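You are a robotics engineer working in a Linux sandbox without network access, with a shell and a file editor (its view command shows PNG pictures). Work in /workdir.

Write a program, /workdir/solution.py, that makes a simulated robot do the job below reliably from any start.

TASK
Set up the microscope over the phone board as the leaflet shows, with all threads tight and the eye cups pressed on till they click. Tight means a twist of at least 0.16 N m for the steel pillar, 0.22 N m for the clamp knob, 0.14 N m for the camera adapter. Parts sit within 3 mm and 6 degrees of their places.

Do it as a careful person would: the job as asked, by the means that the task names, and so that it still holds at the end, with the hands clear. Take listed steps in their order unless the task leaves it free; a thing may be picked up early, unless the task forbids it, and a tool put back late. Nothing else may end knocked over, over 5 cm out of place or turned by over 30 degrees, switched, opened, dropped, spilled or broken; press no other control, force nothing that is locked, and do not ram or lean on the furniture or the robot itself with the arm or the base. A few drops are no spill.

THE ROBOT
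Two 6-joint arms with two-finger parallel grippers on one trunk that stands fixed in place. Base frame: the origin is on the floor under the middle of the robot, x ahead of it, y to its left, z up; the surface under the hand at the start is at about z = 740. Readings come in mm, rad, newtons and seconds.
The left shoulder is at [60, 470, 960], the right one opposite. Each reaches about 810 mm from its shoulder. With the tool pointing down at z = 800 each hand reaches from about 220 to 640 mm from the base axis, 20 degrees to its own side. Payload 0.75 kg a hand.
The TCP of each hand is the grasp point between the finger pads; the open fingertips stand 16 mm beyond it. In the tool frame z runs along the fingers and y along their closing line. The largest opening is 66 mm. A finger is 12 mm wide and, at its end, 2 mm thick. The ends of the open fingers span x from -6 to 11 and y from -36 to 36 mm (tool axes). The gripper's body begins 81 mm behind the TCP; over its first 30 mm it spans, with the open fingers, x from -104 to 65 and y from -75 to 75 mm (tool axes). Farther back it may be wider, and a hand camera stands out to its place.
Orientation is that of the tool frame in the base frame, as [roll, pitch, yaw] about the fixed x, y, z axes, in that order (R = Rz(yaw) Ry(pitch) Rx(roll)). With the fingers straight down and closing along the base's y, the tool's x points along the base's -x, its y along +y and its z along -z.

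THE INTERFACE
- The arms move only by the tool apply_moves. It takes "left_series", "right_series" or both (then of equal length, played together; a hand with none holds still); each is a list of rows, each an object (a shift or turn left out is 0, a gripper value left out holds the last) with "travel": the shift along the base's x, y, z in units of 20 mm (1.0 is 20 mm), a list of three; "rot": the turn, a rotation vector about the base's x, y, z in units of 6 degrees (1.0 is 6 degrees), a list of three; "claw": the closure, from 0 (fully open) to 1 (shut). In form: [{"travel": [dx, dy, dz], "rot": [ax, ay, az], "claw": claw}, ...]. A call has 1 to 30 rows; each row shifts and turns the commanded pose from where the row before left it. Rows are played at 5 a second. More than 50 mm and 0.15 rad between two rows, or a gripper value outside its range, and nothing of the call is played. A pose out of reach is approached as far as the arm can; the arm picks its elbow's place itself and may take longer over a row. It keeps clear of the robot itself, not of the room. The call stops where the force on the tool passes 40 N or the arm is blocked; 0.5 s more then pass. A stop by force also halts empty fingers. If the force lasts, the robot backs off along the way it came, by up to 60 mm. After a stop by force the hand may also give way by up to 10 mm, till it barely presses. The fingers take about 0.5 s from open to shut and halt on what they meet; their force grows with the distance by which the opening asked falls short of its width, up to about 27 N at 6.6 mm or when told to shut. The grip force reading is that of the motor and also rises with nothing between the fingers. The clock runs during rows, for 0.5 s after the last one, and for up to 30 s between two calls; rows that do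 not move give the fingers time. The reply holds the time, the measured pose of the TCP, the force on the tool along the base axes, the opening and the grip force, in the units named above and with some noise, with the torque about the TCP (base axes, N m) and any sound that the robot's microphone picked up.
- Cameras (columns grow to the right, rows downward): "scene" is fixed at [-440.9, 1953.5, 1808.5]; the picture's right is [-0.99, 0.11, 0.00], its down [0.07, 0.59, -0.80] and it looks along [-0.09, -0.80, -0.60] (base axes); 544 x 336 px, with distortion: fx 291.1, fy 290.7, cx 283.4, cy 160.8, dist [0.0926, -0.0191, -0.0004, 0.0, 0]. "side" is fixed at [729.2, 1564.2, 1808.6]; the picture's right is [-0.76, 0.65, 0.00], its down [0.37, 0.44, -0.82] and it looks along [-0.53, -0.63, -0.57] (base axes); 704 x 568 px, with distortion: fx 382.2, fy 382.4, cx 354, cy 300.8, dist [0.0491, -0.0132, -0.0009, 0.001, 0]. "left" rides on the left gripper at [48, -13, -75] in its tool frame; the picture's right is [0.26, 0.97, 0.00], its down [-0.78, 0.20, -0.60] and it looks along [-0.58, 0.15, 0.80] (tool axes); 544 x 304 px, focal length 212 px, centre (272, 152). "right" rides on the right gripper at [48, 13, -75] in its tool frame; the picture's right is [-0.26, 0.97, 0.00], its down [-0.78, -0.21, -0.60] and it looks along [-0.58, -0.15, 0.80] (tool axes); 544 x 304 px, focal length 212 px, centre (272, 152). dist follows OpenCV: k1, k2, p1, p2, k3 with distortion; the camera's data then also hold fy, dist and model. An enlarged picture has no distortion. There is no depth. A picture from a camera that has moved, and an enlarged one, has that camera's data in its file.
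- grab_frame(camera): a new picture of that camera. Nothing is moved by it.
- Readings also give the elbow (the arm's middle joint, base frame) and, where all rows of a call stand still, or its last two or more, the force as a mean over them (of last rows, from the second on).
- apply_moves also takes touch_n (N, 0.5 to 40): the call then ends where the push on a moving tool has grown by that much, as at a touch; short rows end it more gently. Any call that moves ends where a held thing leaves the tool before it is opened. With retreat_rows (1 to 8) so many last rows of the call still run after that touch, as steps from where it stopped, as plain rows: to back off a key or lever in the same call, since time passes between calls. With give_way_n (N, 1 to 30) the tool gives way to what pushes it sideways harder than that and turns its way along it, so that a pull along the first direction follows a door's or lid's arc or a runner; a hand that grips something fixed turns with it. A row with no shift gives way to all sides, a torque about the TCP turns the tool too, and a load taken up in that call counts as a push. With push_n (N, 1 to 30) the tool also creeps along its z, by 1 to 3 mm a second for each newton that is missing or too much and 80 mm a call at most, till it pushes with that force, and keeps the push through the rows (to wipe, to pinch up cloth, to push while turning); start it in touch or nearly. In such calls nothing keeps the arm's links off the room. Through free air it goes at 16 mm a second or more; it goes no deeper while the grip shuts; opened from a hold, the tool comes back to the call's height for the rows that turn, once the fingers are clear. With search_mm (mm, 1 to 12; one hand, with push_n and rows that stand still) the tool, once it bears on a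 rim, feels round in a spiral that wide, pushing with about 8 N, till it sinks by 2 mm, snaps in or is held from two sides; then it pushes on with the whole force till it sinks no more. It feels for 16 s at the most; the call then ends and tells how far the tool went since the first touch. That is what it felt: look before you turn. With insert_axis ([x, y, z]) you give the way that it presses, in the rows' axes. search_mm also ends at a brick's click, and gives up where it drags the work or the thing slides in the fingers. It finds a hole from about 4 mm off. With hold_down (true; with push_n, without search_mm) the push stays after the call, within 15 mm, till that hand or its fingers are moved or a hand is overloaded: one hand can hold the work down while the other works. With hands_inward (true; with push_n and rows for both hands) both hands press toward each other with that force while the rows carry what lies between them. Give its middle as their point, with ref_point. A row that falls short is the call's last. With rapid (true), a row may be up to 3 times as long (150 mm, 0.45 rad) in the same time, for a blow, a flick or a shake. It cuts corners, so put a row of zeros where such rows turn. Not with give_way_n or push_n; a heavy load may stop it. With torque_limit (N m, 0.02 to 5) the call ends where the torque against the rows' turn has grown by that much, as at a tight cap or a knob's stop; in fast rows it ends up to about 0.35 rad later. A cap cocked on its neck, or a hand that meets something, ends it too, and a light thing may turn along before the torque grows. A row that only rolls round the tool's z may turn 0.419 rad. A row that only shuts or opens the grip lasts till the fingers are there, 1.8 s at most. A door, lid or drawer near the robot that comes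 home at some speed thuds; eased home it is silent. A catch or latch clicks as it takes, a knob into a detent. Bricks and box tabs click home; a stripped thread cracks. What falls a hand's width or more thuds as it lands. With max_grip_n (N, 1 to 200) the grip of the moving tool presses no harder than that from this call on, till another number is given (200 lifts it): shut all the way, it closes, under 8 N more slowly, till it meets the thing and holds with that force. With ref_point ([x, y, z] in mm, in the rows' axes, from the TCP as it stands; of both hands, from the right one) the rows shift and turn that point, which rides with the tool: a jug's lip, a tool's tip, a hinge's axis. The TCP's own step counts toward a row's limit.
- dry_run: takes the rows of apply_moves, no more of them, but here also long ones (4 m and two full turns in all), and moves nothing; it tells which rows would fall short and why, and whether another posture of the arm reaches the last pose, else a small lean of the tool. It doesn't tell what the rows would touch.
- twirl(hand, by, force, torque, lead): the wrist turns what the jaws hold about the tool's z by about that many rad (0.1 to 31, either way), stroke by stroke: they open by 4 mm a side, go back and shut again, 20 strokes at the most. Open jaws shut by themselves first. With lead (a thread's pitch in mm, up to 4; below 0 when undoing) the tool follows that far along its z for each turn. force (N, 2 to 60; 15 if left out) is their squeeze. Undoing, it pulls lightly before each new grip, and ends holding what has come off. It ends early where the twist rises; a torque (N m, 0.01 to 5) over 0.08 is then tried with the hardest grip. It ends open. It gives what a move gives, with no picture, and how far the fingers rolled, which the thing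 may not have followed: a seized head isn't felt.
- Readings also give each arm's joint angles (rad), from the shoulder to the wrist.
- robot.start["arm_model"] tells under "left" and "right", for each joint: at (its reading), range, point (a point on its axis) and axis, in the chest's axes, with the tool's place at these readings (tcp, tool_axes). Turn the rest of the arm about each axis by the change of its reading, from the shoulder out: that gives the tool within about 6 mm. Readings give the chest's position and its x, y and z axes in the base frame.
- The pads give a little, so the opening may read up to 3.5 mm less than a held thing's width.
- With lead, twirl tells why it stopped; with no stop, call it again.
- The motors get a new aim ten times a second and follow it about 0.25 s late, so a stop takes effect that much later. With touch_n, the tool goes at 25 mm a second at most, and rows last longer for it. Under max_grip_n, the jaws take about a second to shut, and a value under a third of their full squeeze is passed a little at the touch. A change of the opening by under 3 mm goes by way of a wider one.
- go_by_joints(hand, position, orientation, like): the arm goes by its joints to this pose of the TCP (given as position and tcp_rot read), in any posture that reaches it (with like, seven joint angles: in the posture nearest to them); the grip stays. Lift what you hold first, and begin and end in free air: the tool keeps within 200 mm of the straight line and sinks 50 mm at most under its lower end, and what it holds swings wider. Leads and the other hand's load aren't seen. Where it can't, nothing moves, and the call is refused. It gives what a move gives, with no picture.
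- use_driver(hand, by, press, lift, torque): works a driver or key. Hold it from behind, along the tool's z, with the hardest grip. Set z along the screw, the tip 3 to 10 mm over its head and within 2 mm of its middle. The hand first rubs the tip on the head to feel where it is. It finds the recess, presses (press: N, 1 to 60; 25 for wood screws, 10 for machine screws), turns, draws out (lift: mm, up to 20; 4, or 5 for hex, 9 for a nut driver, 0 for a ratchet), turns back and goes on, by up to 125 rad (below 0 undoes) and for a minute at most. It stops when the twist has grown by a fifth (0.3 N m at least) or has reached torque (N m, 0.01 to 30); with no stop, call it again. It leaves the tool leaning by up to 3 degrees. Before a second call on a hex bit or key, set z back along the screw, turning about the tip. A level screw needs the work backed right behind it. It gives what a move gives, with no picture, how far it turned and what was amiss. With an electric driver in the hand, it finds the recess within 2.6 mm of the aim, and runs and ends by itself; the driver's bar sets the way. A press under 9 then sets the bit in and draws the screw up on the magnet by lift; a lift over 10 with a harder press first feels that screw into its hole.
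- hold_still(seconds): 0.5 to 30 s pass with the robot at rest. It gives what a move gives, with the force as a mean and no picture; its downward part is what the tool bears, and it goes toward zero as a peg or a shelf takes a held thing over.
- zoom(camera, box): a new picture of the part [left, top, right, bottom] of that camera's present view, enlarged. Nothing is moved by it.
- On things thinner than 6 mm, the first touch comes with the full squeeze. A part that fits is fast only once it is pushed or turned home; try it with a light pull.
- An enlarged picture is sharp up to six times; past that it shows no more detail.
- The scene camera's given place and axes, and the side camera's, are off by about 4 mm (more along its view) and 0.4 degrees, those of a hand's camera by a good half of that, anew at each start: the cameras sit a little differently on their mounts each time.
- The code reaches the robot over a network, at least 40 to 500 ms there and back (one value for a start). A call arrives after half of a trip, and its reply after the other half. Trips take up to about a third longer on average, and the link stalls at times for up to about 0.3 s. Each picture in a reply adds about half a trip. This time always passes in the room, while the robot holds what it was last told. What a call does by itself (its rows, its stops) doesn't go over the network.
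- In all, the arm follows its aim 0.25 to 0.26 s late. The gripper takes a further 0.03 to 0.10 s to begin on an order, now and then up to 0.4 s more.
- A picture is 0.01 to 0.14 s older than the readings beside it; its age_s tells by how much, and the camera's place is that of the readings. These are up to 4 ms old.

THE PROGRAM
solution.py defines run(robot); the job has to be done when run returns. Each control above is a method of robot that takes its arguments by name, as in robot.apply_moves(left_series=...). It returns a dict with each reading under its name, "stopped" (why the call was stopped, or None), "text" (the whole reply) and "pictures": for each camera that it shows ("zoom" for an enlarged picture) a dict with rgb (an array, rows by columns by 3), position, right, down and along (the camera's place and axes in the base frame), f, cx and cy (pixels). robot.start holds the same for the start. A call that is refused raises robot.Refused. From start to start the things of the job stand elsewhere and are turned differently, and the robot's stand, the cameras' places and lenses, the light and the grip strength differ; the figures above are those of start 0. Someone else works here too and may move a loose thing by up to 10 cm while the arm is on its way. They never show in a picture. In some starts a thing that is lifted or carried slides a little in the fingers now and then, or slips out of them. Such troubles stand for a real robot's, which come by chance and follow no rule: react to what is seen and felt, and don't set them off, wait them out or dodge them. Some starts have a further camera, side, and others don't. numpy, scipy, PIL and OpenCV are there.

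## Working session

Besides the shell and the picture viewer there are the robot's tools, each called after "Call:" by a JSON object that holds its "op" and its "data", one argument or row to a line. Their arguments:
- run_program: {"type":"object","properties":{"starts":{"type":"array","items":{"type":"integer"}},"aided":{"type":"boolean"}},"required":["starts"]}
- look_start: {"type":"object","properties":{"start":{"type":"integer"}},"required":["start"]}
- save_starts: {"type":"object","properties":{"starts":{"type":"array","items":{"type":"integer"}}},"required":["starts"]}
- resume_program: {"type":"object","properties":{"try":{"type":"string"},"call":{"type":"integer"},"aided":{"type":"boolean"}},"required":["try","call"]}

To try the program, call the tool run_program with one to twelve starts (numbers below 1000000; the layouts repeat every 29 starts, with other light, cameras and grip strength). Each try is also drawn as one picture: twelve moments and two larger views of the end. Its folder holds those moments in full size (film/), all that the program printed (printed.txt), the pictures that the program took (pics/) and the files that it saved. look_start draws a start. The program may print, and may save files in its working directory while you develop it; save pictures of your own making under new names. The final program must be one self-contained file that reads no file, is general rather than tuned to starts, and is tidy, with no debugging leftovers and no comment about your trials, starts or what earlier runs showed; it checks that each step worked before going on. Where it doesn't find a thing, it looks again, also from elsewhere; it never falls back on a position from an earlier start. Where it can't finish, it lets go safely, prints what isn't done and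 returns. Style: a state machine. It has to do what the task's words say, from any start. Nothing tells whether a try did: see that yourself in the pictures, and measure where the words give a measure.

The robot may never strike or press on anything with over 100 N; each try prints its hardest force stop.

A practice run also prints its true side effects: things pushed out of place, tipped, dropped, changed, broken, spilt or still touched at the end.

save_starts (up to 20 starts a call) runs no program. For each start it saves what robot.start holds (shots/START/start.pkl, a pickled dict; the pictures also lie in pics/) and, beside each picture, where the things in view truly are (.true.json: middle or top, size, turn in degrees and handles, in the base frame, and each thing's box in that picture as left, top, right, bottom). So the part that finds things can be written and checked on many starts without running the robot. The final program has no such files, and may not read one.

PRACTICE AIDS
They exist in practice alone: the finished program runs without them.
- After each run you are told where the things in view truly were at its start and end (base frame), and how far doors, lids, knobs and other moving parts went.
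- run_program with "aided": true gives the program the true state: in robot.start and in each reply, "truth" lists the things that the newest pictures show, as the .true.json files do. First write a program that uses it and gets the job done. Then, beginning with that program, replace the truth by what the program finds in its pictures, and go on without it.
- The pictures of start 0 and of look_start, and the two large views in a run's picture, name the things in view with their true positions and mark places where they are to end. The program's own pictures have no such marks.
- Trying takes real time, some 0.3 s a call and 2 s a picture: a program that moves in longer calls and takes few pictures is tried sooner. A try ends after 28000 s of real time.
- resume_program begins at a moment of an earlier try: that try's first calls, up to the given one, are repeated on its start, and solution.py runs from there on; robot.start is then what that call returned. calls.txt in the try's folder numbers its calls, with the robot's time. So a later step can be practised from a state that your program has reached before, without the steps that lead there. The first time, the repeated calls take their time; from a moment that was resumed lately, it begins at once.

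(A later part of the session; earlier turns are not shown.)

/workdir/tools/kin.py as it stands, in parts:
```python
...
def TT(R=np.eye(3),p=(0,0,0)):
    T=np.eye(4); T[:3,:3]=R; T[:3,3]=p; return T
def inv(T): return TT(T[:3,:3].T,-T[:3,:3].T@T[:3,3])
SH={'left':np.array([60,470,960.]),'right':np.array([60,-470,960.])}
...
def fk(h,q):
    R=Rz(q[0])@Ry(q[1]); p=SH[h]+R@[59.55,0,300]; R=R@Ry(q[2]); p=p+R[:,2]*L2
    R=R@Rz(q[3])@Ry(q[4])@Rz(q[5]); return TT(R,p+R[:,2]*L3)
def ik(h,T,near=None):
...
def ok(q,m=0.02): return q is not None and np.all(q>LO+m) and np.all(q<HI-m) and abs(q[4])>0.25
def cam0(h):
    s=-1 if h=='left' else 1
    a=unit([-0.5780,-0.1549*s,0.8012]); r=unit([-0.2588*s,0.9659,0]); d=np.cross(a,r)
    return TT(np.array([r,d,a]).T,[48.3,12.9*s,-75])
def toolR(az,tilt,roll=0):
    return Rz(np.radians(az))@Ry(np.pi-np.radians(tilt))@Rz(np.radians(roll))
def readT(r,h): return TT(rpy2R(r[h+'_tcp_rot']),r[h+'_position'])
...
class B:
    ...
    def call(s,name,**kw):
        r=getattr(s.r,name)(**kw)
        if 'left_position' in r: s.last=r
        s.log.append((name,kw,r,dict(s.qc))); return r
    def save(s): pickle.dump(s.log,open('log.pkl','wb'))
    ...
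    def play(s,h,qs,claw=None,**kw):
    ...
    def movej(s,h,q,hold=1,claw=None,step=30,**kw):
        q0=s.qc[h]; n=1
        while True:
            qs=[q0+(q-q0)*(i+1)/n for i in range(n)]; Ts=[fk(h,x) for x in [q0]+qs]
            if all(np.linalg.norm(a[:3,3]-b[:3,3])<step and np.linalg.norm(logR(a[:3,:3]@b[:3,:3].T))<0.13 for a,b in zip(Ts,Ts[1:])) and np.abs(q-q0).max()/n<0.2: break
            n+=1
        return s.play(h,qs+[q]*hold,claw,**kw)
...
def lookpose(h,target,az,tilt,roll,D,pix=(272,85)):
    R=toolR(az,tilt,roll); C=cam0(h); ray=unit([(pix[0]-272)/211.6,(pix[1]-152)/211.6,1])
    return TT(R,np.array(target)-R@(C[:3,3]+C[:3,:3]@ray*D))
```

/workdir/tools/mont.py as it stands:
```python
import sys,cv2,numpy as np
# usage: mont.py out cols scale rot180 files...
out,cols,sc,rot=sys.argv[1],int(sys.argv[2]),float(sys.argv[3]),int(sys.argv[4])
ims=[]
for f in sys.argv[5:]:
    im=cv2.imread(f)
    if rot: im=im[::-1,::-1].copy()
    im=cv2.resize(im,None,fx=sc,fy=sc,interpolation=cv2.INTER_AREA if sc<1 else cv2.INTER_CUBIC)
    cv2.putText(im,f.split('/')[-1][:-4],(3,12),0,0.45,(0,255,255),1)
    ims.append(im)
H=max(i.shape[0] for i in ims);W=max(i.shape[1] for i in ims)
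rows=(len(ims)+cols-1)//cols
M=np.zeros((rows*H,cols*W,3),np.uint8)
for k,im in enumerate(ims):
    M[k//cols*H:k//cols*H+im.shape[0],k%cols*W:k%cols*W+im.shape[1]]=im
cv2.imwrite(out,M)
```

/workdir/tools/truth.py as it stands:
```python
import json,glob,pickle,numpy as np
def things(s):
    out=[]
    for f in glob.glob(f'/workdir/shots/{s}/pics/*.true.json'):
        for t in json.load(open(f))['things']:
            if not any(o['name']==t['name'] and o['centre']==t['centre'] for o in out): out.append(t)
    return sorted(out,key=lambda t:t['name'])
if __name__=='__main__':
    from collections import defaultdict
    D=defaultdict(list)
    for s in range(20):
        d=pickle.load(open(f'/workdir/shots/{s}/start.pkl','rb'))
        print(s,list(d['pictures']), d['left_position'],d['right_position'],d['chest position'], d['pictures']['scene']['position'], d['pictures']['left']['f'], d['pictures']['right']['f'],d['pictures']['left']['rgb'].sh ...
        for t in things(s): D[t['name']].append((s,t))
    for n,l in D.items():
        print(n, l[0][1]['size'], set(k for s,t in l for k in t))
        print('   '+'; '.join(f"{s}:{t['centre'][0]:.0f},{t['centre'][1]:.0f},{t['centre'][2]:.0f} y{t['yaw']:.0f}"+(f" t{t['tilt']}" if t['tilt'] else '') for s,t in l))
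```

View /tmp/m.png

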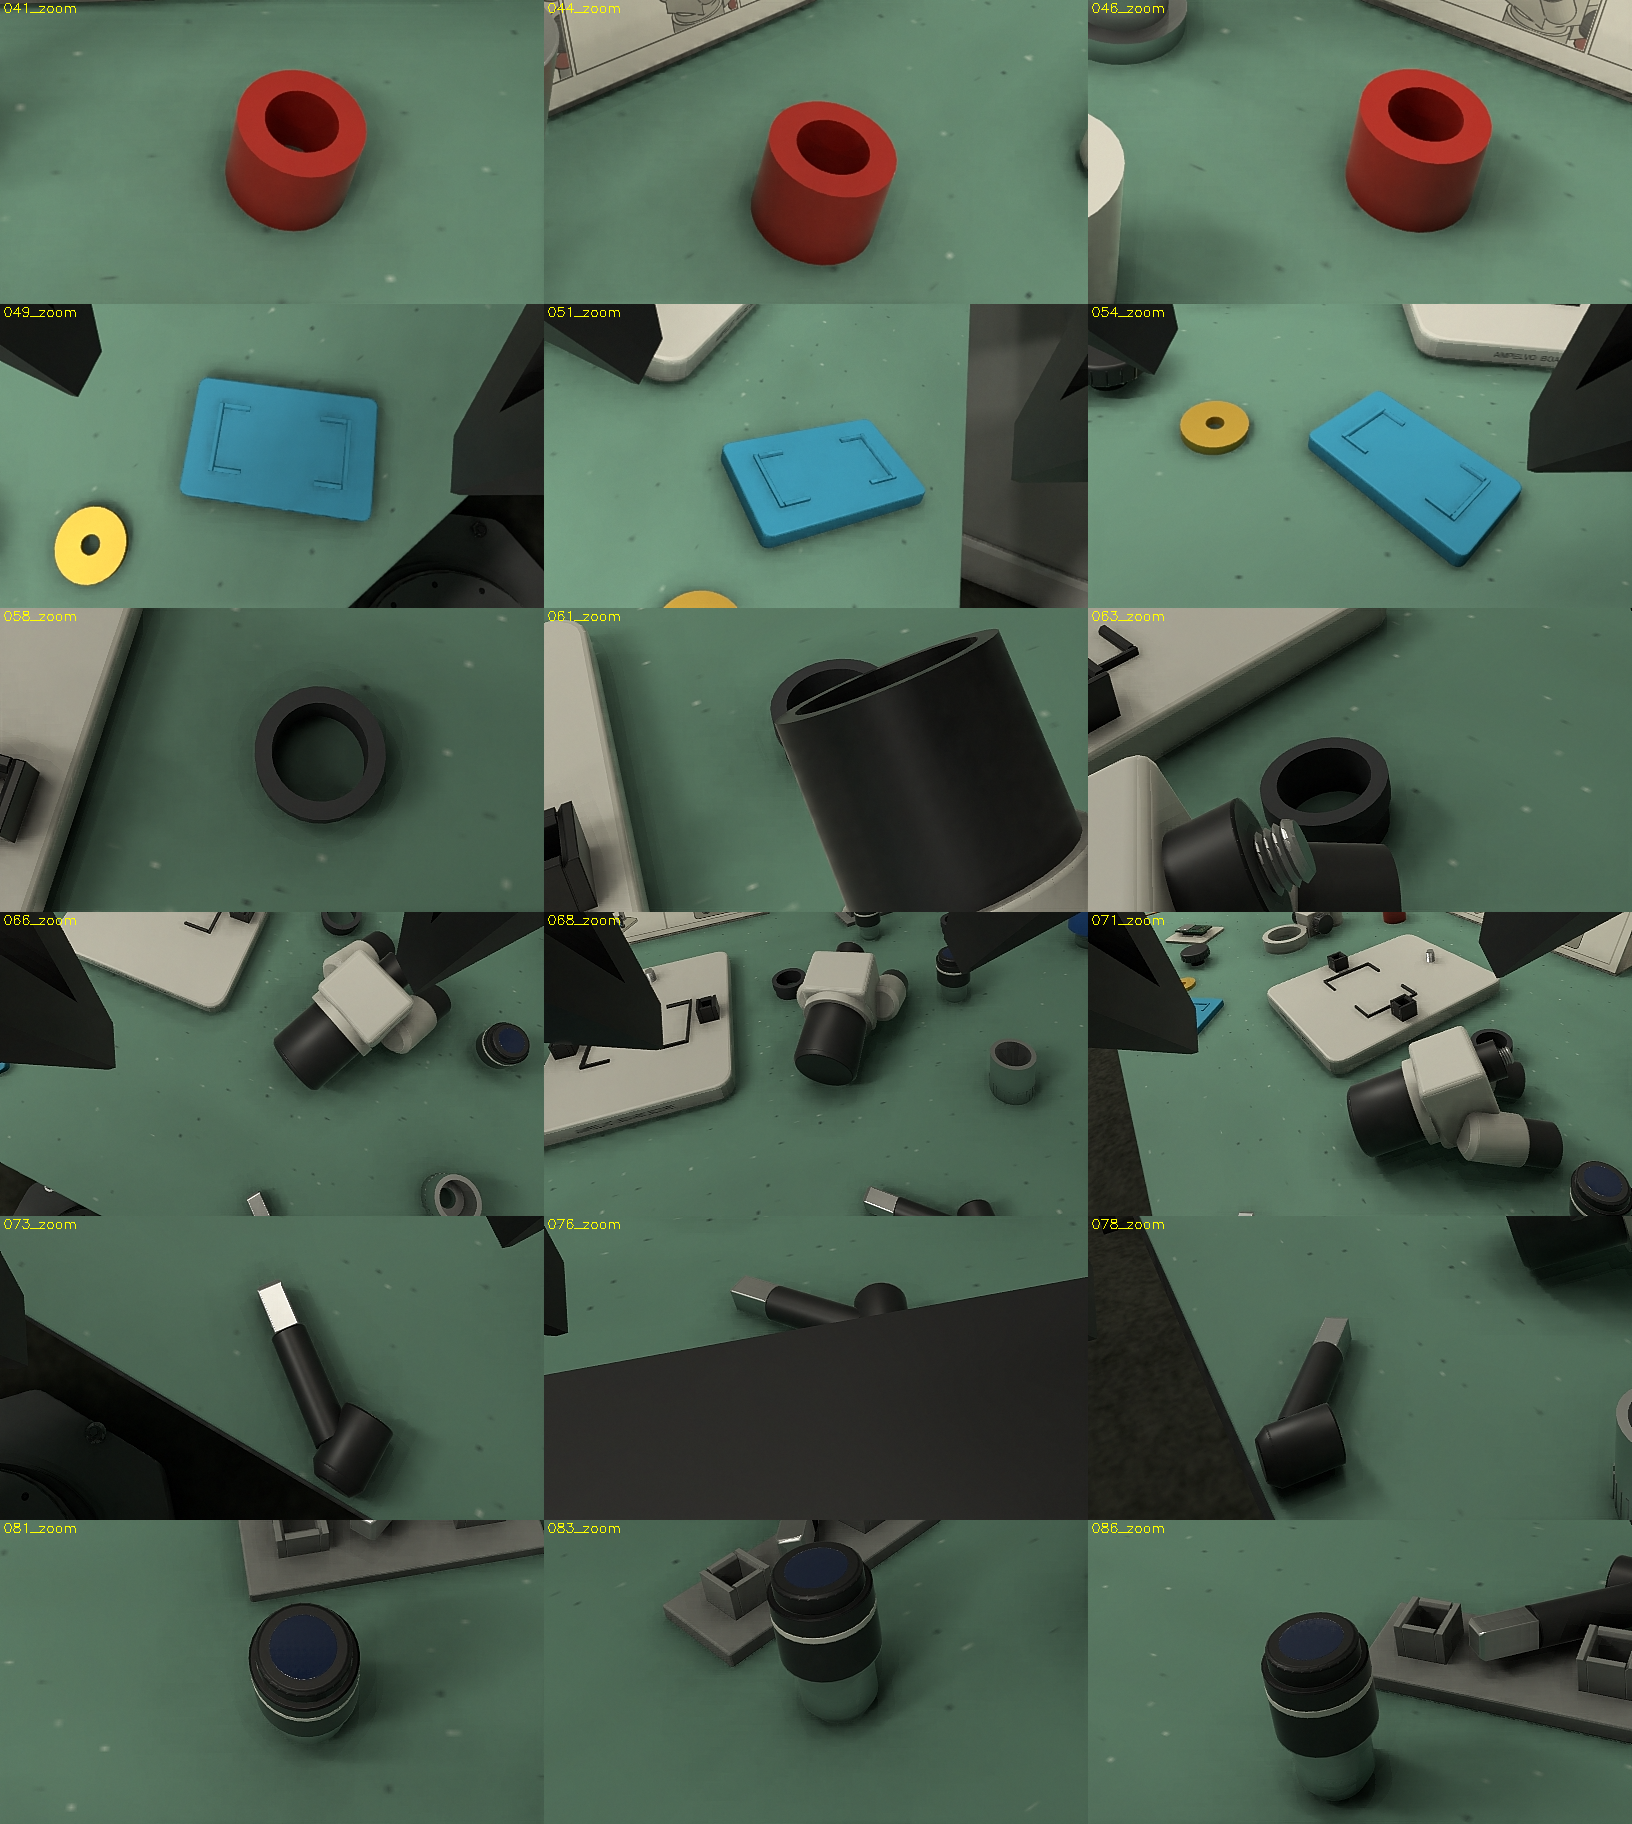

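View /tmp/m2.png

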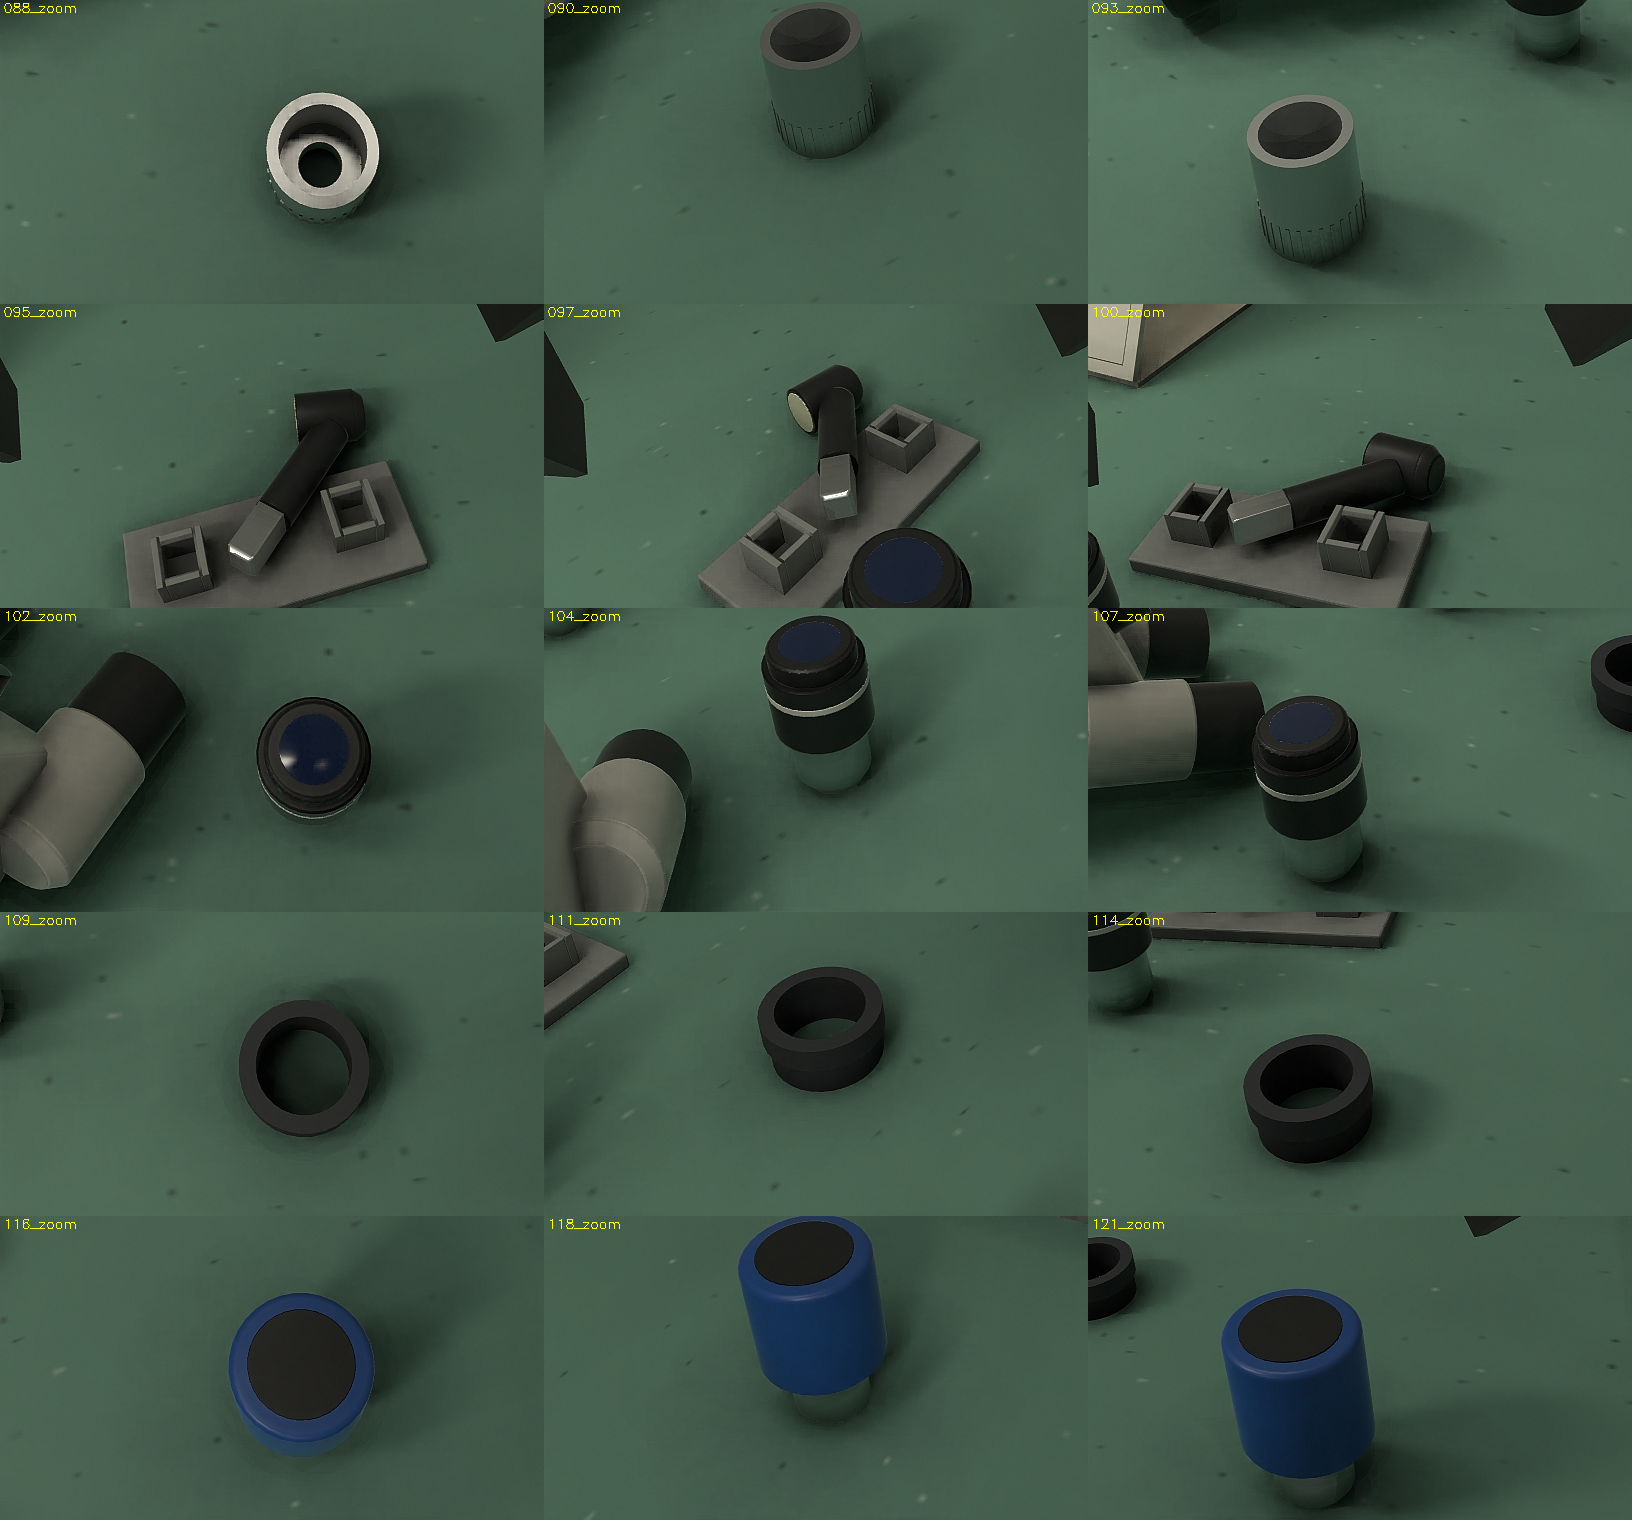

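```bash
cd /workdir; python3 - <<'EOF'
import sys; sys.path.insert(0,'tools')
from truth import things
from collections import defaultdict
D=defaultdict(set)
for s in range(20):
    for t in things(s): D[t['name']].add(tuple(t['size']))
print(dict(D))
EOF
cat > /tmp/body.py <<'EOF'
def zoomat(b,h,p,k):
    C=readT(b.last,h)@cam0(h); x=inv(C)@np.r_[p,1]; cx,cy=272+211.6*x[0]/x[2],152+211.6*x[1]/x[2]
    return zoompx(b,h,cx,cy,k)
def zoompx(b,h,cx,cy,k):
    w,hh=272/k,152/k
    cx=np.clip(cx,w,544-w); cy=np.clip(cy,hh,304-hh)
    return b.call('zoom',camera=h,box=[float(cx-w),float(cy-hh),float(cx+w),float(cy+hh)])
def run(robot):
  b=B(robot)
  try:
    b.movej('right',ik('right',TT(toolR(10,55),[520,-400,1080]),b.qc['right']))
    b.movej('left',ik('left',TT(toolR(-10,55),[520,400,1080]),b.qc['left']))
    for h in ('right','left'):
        for c in (0,0.3,0.6,1):
            b.play(h,[b.qc[h]]*6,claw=c); print(h,c,b.last[h+'_grip_width'],b.last[h+'_grip_force'])
            b.call('grab_frame',camera=h); zoompx(b,h,272,130,2.2)
        b.play(h,[b.qc[h]]*6,claw=0)
    # the right gripper seen from the left camera
    b.movej('left',ik('left',lookpose('left',[400,-130,1000],-90,60,0,330,(272,70)),b.qc['left']))
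    for roll in (0,90,-45):
        b.movej('right',ik('right',TT(toolR(0,0,roll),[400,-130,950]),b.qc['right']),hold=2)
        zoomat(b,'left',[400,-130,1030],1.4)
    b.movej('left',ik('left',TT(toolR(0,0),[300,500,1080]),b.qc['left']))
    th=[t for t in robot.start['truth'] if t['name']=='microscope head'][0]; p=th['centre']; h='right'
    az0=np.degrees(np.arctan2(p[1]-SH[h][1],p[0]-60))
    for daz,tilt,D,roll in ((0,-15,300,0),(-50,30,300,0),(0,30,300,0),(50,30,300,0),(-30,55,300,0),(30,55,300,0)):
        for tl in (tilt,tilt+10,tilt+20,tilt+30,tilt+40):
            q=ik(h,lookpose(h,p,az0+daz,tl,roll,D),b.qc[h])
            if ok(q): break
        else: print('no',daz,tilt); continue
        b.movej(h,q,hold=2); zoomat(b,h,p,2.2)
  finally: b.save()
EOF
cat tools/kin.py /tmp/body.py > solution.py
```

```text
{'blue camera': {(38.0, 38.0, 54.0)}, 'brass washer': {(32.0, 30.0, 5.0)}, 'camera adapter': {(30.0, 29.0, 34.0)}, 'clamp knob': {(40.0, 40.0, 22.0)}, 'eye cup': {(36.0, 34.0, 16.0)}, 'eyepiece': {(30.0, 30.0, 50.0)}, 'focus arm': {(70.0, 140.0, 40.0)}, 'microscope head': {(94.0, 84.0, 128.0)}, 'phone board': {(58.0, 26.0, 5.0)}, 'red collar': {(36.0, 34.0, 25.0)}, 'spot lamp': {(31.0, 20.0, 81.0)}, 'stage mat': {(88.0, 56.0, 9.0)}, 'steel pillar': {(40.0, 38.0, 173.0)}, 'parts board': {(80.0, 60.0, 12.0)}, 'lamp holder': {(100.0, 40.0, 18.0)}}
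```

Call:
{"op": "run_program", "data": {
  "starts": [3],
  "aided": true
}}

```text
start 3: the program ran to its end; ended at 73 s after 48 calls; force stops 0; side effects: none; picture: runs/009_start3/film.png
truly, at the start (base frame, mm): stage mat middle [386.0, 94.0, 745.0], turned 137.0 degrees; phone board middle [457.0, 281.0, 754.0], turned -74.0 degrees; red collar middle [441.0, 192.0, 752.0], turned -9.0 degrees; focus arm middle [624.0, 142.0, 760.0], turned -62.0 degrees; brass washer middle [675.0, -191.0, 742.0], turned -155.0 degrees; microscope head middle [570.0, -244.0, 804.0], turned 90.0 degrees; eyepiece middle [364.0, -3.0, 765.0], turned 153.0 degrees; eyepiece middle [523.0, -511.0, 765.0], turned -171.0 degrees; blue camera middle [394.0, -269.0, 767.0], turned -99.0 degrees; spot lamp middle [302.0, -79.0, 748.0], turned -72.0 degrees; spot lamp middle [311.0, -356.0, 748.0], turned -44.0 degrees; steel pillar middle [686.0, 3.0, 826.0], turned -51.0 degrees; clamp knob middle [355.0, 336.0, 751.0], turned 81.0 degrees; eye cup middle [442.0, -437.0, 748.0], turned 0.0 degrees; eye cup middle [303.0, 5.0, 748.0], turned -85.0 degrees; camera adapter middle [466.0, -223.0, 757.0], turned 6.0 degrees
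truly, at the end (base frame, mm): stage mat middle [386.0, 94.0, 745.0], turned 137.0 degrees; phone board middle [457.0, 281.0, 754.0], turned -74.0 degrees; red collar middle [441.0, 192.0, 752.0], turned -9.0 degrees; focus arm middle [624.0, 142.0, 760.0], turned -62.0 degrees; brass washer middle [675.0, -191.0, 742.0], turned -155.0 degrees; microscope head middle [570.0, -244.0, 804.0], turned 90.0 degrees; eyepiece middle [364.0, -3.0, 765.0], turned 153.0 degrees; eyepiece middle [523.0, -511.0, 765.0], turned -171.0 degrees; blue camera middle [394.0, -269.0, 767.0], turned -99.0 degrees; spot lamp middle [302.0, -79.0, 748.0], turned -72.0 degrees; steel pillar middle [686.0, 3.0, 826.0], turned -51.0 degrees; clamp knob middle [355.0, 336.0, 751.0], turned 81.0 degrees; eye cup middle [442.0, -437.0, 748.0], turned 0.0 degrees; eye cup middle [303.0, 5.0, 748.0], turned -85.0 degrees; camera adapter middle [466.0, -223.0, 757.0], turned 6.0 degrees; lamp holder middle [568.0, -380.0, 749.0], turned -90.0 degrees
right 0 65.9 0.1
right 0.3 45.8 0.1
right 0.6 26.1 0.1
right 1 0.1 25.9
left 0 65.8 0.0
left 0.3 46.0 0.1
left 0.6 26.1 0.0
left 1 0.0 25.8
```

```bash
cd /workdir; ls runs/009*/pics/*.png | xargs -n1 basename | tr '\n' ' '; python3 tools/mont.py /tmp/m.png 3 1 1 $(ls runs/009*/pics/*zoom.png | sed -n '9,20p');  python3 tools/mont.py /tmp/m2.png 2 1 0 $(ls runs/009*/pics/*.png | sed -n '5,12p')
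```

```text
000_left.png 000_right.png 000_scene.png 000_side.png 005_right.png 006_zoom.png 008_right.png 009_zoom.png 012_right.png 013_zoom.png 015_right.png 016_zoom.png 020_left.png 021_zoom.png 023_left.png 024_zoom.png 026_left.png 027_zoom.png 030_left.png 031_zoom.png 036_zoom.png 039_zoom.png 041_zoom.png 045_zoom.png 048_zoom.png 050_zoom.png 053_zoom.png 056_zoom.png 059_zoom.png 
```

View /tmp/m.png

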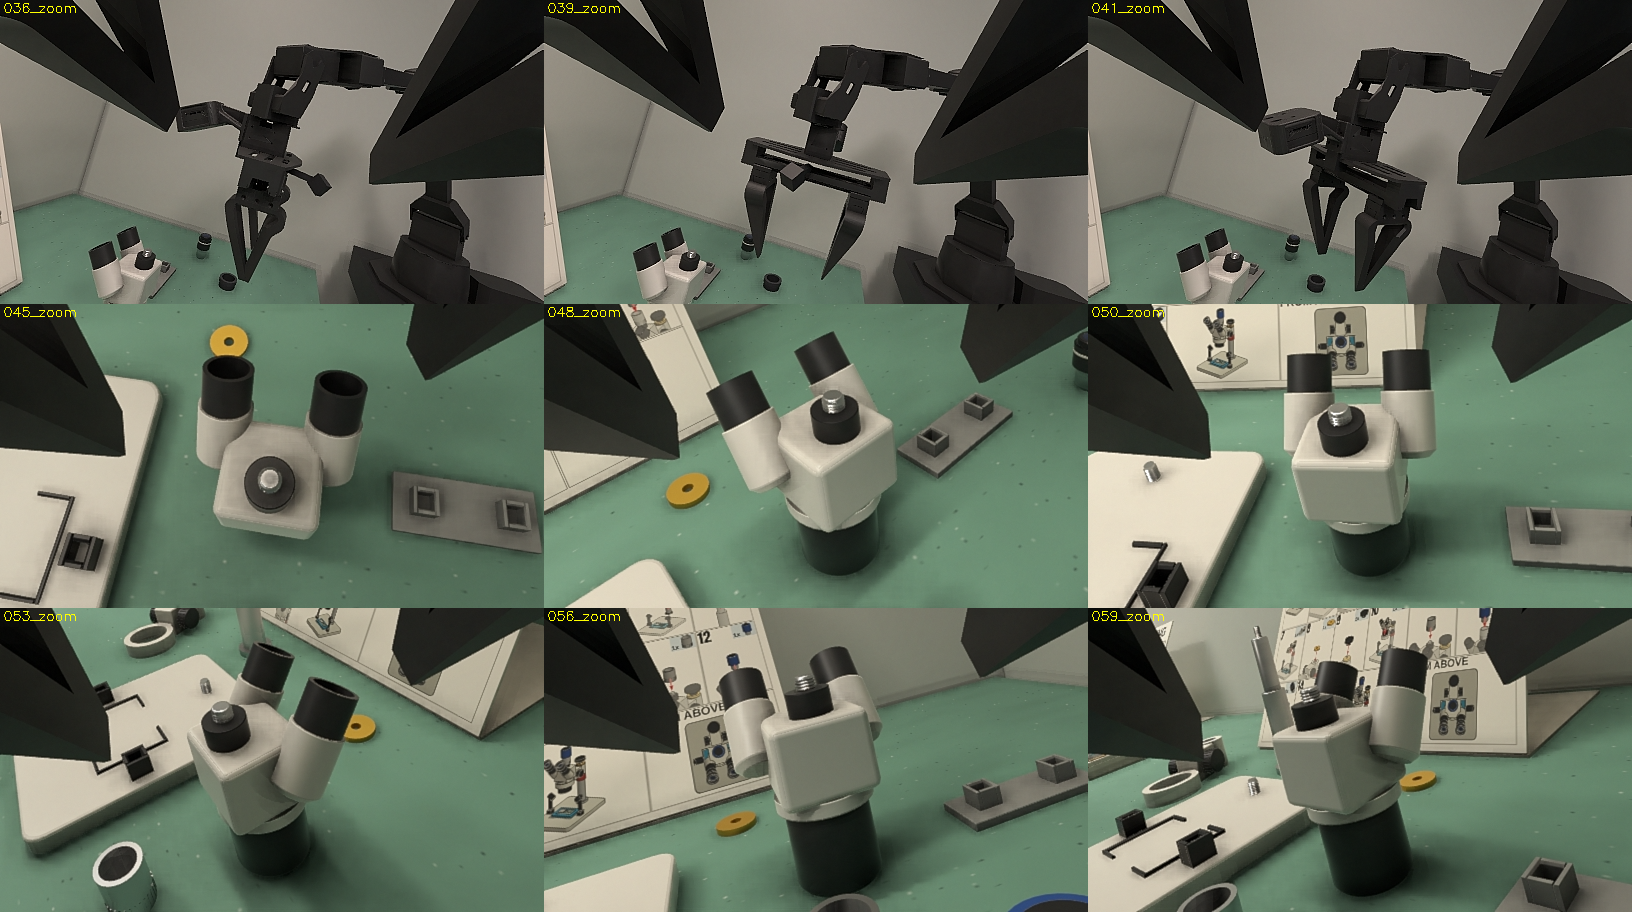

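View /tmp/m2.png

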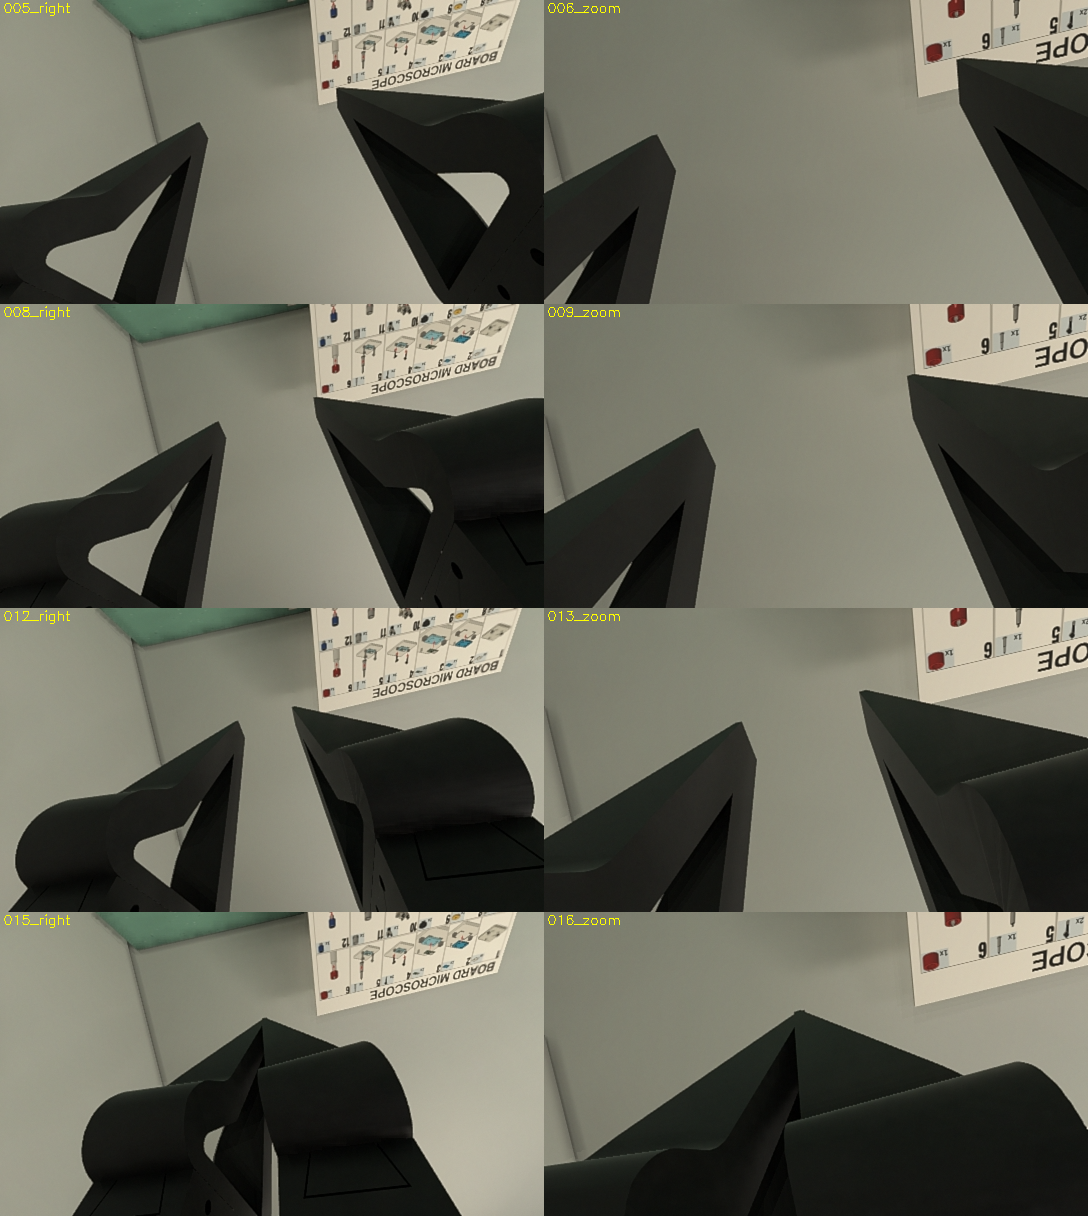

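```bash
cd /workdir; cat > /tmp/zm.py <<'EOF'
def zoomat(b,h,p,k):
    C=readT(b.last,h)@cam0(h); x=inv(C)@np.r_[p,1]; cx,cy=272+211.6*x[0]/x[2],152+211.6*x[1]/x[2]
    return zoompx(b,h,cx,cy,k)
def zoompx(b,h,cx,cy,k):
    w,hh=272/k,152/k
    cx=np.clip(cx,w,544-w); cy=np.clip(cy,hh,304-hh)
    return b.call('zoom',camera=h,box=[float(cx-w),float(cy-hh),float(cx+w),float(cy+hh)])
GP=np.array([[0,36,16],[0,-36,16],[25,60,-40],[-25,60,-40],[25,-60,-40],[-25,-60,-40],[25,75,-95],[-25,75,-95],[25,-75,-95],[-25,-75,-95],[-104,21,-95],[-104,-21,-95],[-104,21,-135],[-104,-21,-135],[65,13,-75],[30,0,-200],[-30,0,-200],[0,30,-200],[0,-30,-200]],float)
def safe(h,q,zmin=830,tall=()):
    if not ok(q): return False
    T=fk(h,q); P=GP@T[:3,:3].T+T[:3,3]
    if P[:,2].min()<zmin or P[:,0].max()>690 or P[:,0].min()<200 or P[:,1].min()<-520: return False
    for c,r,z in tall:
        if np.any((np.hypot(*(P[:,:2]-c[:2]).T)<r)&(P[:,2]<z)): return False
    return True
def safepath(h,q0,q1,**k): return all(safe(h,q0+(q1-q0)*t,**k) for t in np.linspace(0.05,1,20))
EOF
cat > /tmp/body.py <<'EOF'
def run(robot):
  b=B(robot)
  try:
    tall=[(np.array(t['centre']),100,950) for t in robot.start['truth'] if t['name'] in('microscope head','steel pillar')]
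    b.movej('right',ik('right',TT(toolR(0,0),[400,-130,980]),b.qc['right']))
    b.movej('left',ik('left',lookpose('left',[400,-130,1000],-70,50,0,200,(272,70)),b.qc['left']))
    for roll,tilt in ((20,0),(110,0),(-70,0),(-160,0)):
        q=ik('right',TT(toolR(0,tilt,roll),[400,-130,960]),b.qc['right'])
        if not ok(q): print('no',roll); continue
        b.movej('right',q,hold=2)
        zoomat(b,'left',[400,-130,1000],1.8); zoomat(b,'left',[400,-130,1060],1.0001)
    b.movej('right',ik('right',TT(toolR(0,0),[400,-200,1000]),b.qc['right']))
    b.movej('left',ik('left',TT(toolR(0,0),[300,400,1080]),b.qc['left']))
    rng=np.random.default_rng(1); p=np.array([510,-65,757.])
    for h,N in (('right',45),('left',20)):
        n=0
        if h=='left':
            b.movej('right',ik('right',TT(toolR(0,0),[400,-300,1050]),b.qc['right']))
        for it in range(20000):
            q=ik(h,lookpose(h,p,rng.uniform(-60,120) if h=='right' else rng.uniform(-120,30),rng.uniform(-10,80),rng.choice([0,0,180,rng.uniform(-180,180)]),rng.uniform(200,380),(272,80)),b.qc[h])
            if q is None or not safepath(h,b.qc[h],q,tall=tall): continue
            b.movej(h,q,hold=2,step=40); zoomat(b,h,p,1.7); n+=1
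            if n==N: break
  finally: b.save()
EOF
cat tools/kin.py /tmp/zm.py /tmp/body.py > solution.py; cp /tmp/zm.py tools/zm.py
```

```text
(no output)
```

Call:
{"op": "run_program", "data": {
  "starts": [17],
  "aided": true
}}

```text
start 17: the program crashed; ended at 26 s after 15 calls; force stops 0; side effects: none; picture: runs/010_start17/film.png
truly, at the start (base frame, mm): stage mat middle [320.0, 155.0, 745.0], turned -99.0 degrees; phone board middle [346.0, 315.0, 754.0], turned -88.0 degrees; red collar middle [353.0, 36.0, 752.0], turned 44.0 degrees; focus arm middle [494.0, 125.0, 760.0], turned 80.0 degrees; brass washer middle [370.0, -222.0, 742.0], turned 69.0 degrees; microscope head middle [349.0, -475.0, 804.0], turned -99.0 degrees; eyepiece middle [353.0, -99.0, 765.0], turned -70.0 degrees; eyepiece middle [637.0, -405.0, 765.0], turned 5.0 degrees; blue camera middle [304.0, -290.0, 767.0], turned -167.0 degrees; spot lamp middle [480.0, -204.0, 748.0], turned -53.0 degrees; spot lamp middle [374.0, -358.0, 748.0], turned 176.0 degrees; steel pillar middle [640.0, 90.0, 826.0], turned 87.0 degrees; clamp knob middle [587.0, 384.0, 751.0], turned 15.0 degrees; eye cup middle [307.0, -33.0, 748.0], turned -29.0 degrees; eye cup middle [508.0, -451.0, 748.0], turned -125.0 degrees; camera adapter middle [445.0, -417.0, 757.0], turned 13.0 degrees
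truly, at the end (base frame, mm): stage mat middle [320.0, 155.0, 745.0], turned -99.0 degrees; phone board middle [346.0, 315.0, 754.0], turned -88.0 degrees; red collar middle [353.0, 36.0, 752.0], turned 44.0 degrees; focus arm middle [494.0, 125.0, 760.0], turned 80.0 degrees; brass washer middle [370.0, -222.0, 742.0], turned 69.0 degrees; microscope head middle [349.0, -475.0, 804.0], turned -99.0 degrees; eyepiece middle [353.0, -99.0, 765.0], turned -70.0 degrees; eyepiece middle [637.0, -405.0, 765.0], turned 5.0 degrees; blue camera middle [304.0, -290.0, 767.0], turned -167.0 degrees; spot lamp middle [480.0, -204.0, 748.0], turned -53.0 degrees; spot lamp middle [374.0, -358.0, 748.0], turned 176.0 degrees; steel pillar middle [640.0, 90.0, 826.0], turned 87.0 degrees; clamp knob middle [587.0, 384.0, 751.0], turned 15.0 degrees; eye cup middle [307.0, -33.0, 748.0], turned -29.0 degrees; eye cup middle [508.0, -451.0, 748.0], turned -125.0 degrees; camera adapter middle [445.0, -417.0, 757.0], turned 13.0 degrees
!! stopped in row 16 (right hand): the arm was blocked (hand on the other arm); the commanded pose is now the measured one []
Traceback (most recent call last):
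  File "solution.py", line 108, in run
    b.movej('right',ik('right',TT(toolR(0,0),[400,-200,1000]),b.qc['right']))
    ~~~~~~~^^^^^^^^^^^^^^^^^^^^^^^^^^^^^^^^^^^^^^^^^^^^^^^^^^^^^^^^^^^^^^^^^^
  File "solution.py", line 70, in movej
    return s.play(h,qs+[q]*hold,claw,**kw)
           ~~~~~~^^^^^^^^^^^^^^^^^^^^^^^^^
  File "solution.py", line 62, in play
    if r['stopped'] or bad: print('!!',r['stopped'],bad); raise SystemError
                                                          ^^^^^^^^^^^^^^^^^
SystemError
```

```bash
cd /workdir; ls runs/010*/pics/*zoom.png | wc -l;  python3 tools/mont.py /tmp/m.png 3 1 1 $(ls runs/010*/pics/*zoom.png | sed -n '1,15p')
```

```text
8
```

View /tmp/m.png

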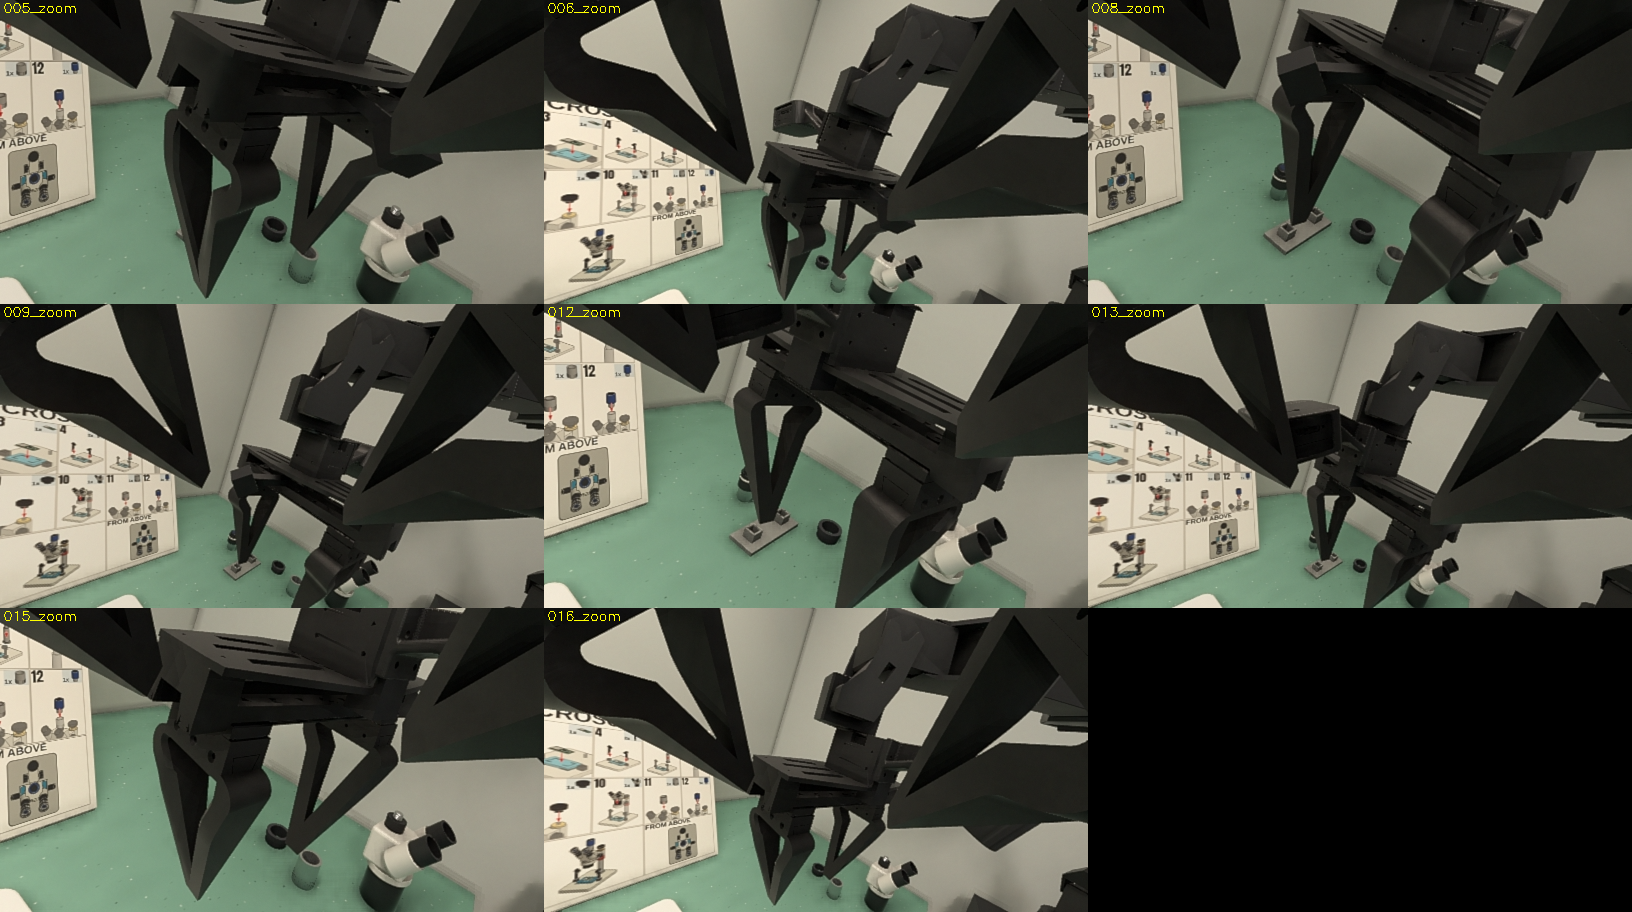

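```bash
cd /workdir; cat > /tmp/body.py <<'EOF'
def run(robot):
  b=B(robot)
  try:
    tall=[(np.array(t['centre']),100,950) for t in robot.start['truth'] if t['name'] in('microscope head','steel pillar')]
    b.movej('left',ik('left',TT(toolR(0,0),[300,400,1080]),b.qc['left']))
    b.movej('right',ik('right',TT(toolR(0,0),[400,-200,1000]),b.qc['right']))
    rng=np.random.default_rng(1); p=np.array([510,-65,757.])
    for h,N in (('right',45),('left',20)):
        n=0
        if h=='left':
            b.movej('right',ik('right',TT(toolR(0,0),[400,-300,1050]),b.qc['right']))
            b.movej('right',ik('right',TT(toolR(0,0),[350,-480,1080]),b.qc['right']))
            b.movej('left',ik('left',TT(toolR(0,0),[350,150,1050]),b.qc['left']))
        for it in range(20000):
            q=ik(h,lookpose(h,p,rng.uniform(-60,120) if h=='right' else rng.uniform(-120,30),rng.uniform(-10,80),rng.choice([0,0,180,rng.uniform(-180,180)]),rng.uniform(200,380),(272,80)),b.qc[h])
            if q is None or not safepath(h,b.qc[h],q,tall=tall): continue
            b.movej(h,q,hold=2,step=40); zoomat(b,h,p,1.7); n+=1
            if n==N: break
  finally: b.save()
EOF
cat tools/kin.py tools/zm.py /tmp/body.py > solution.py
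```

```text
(no output)
```

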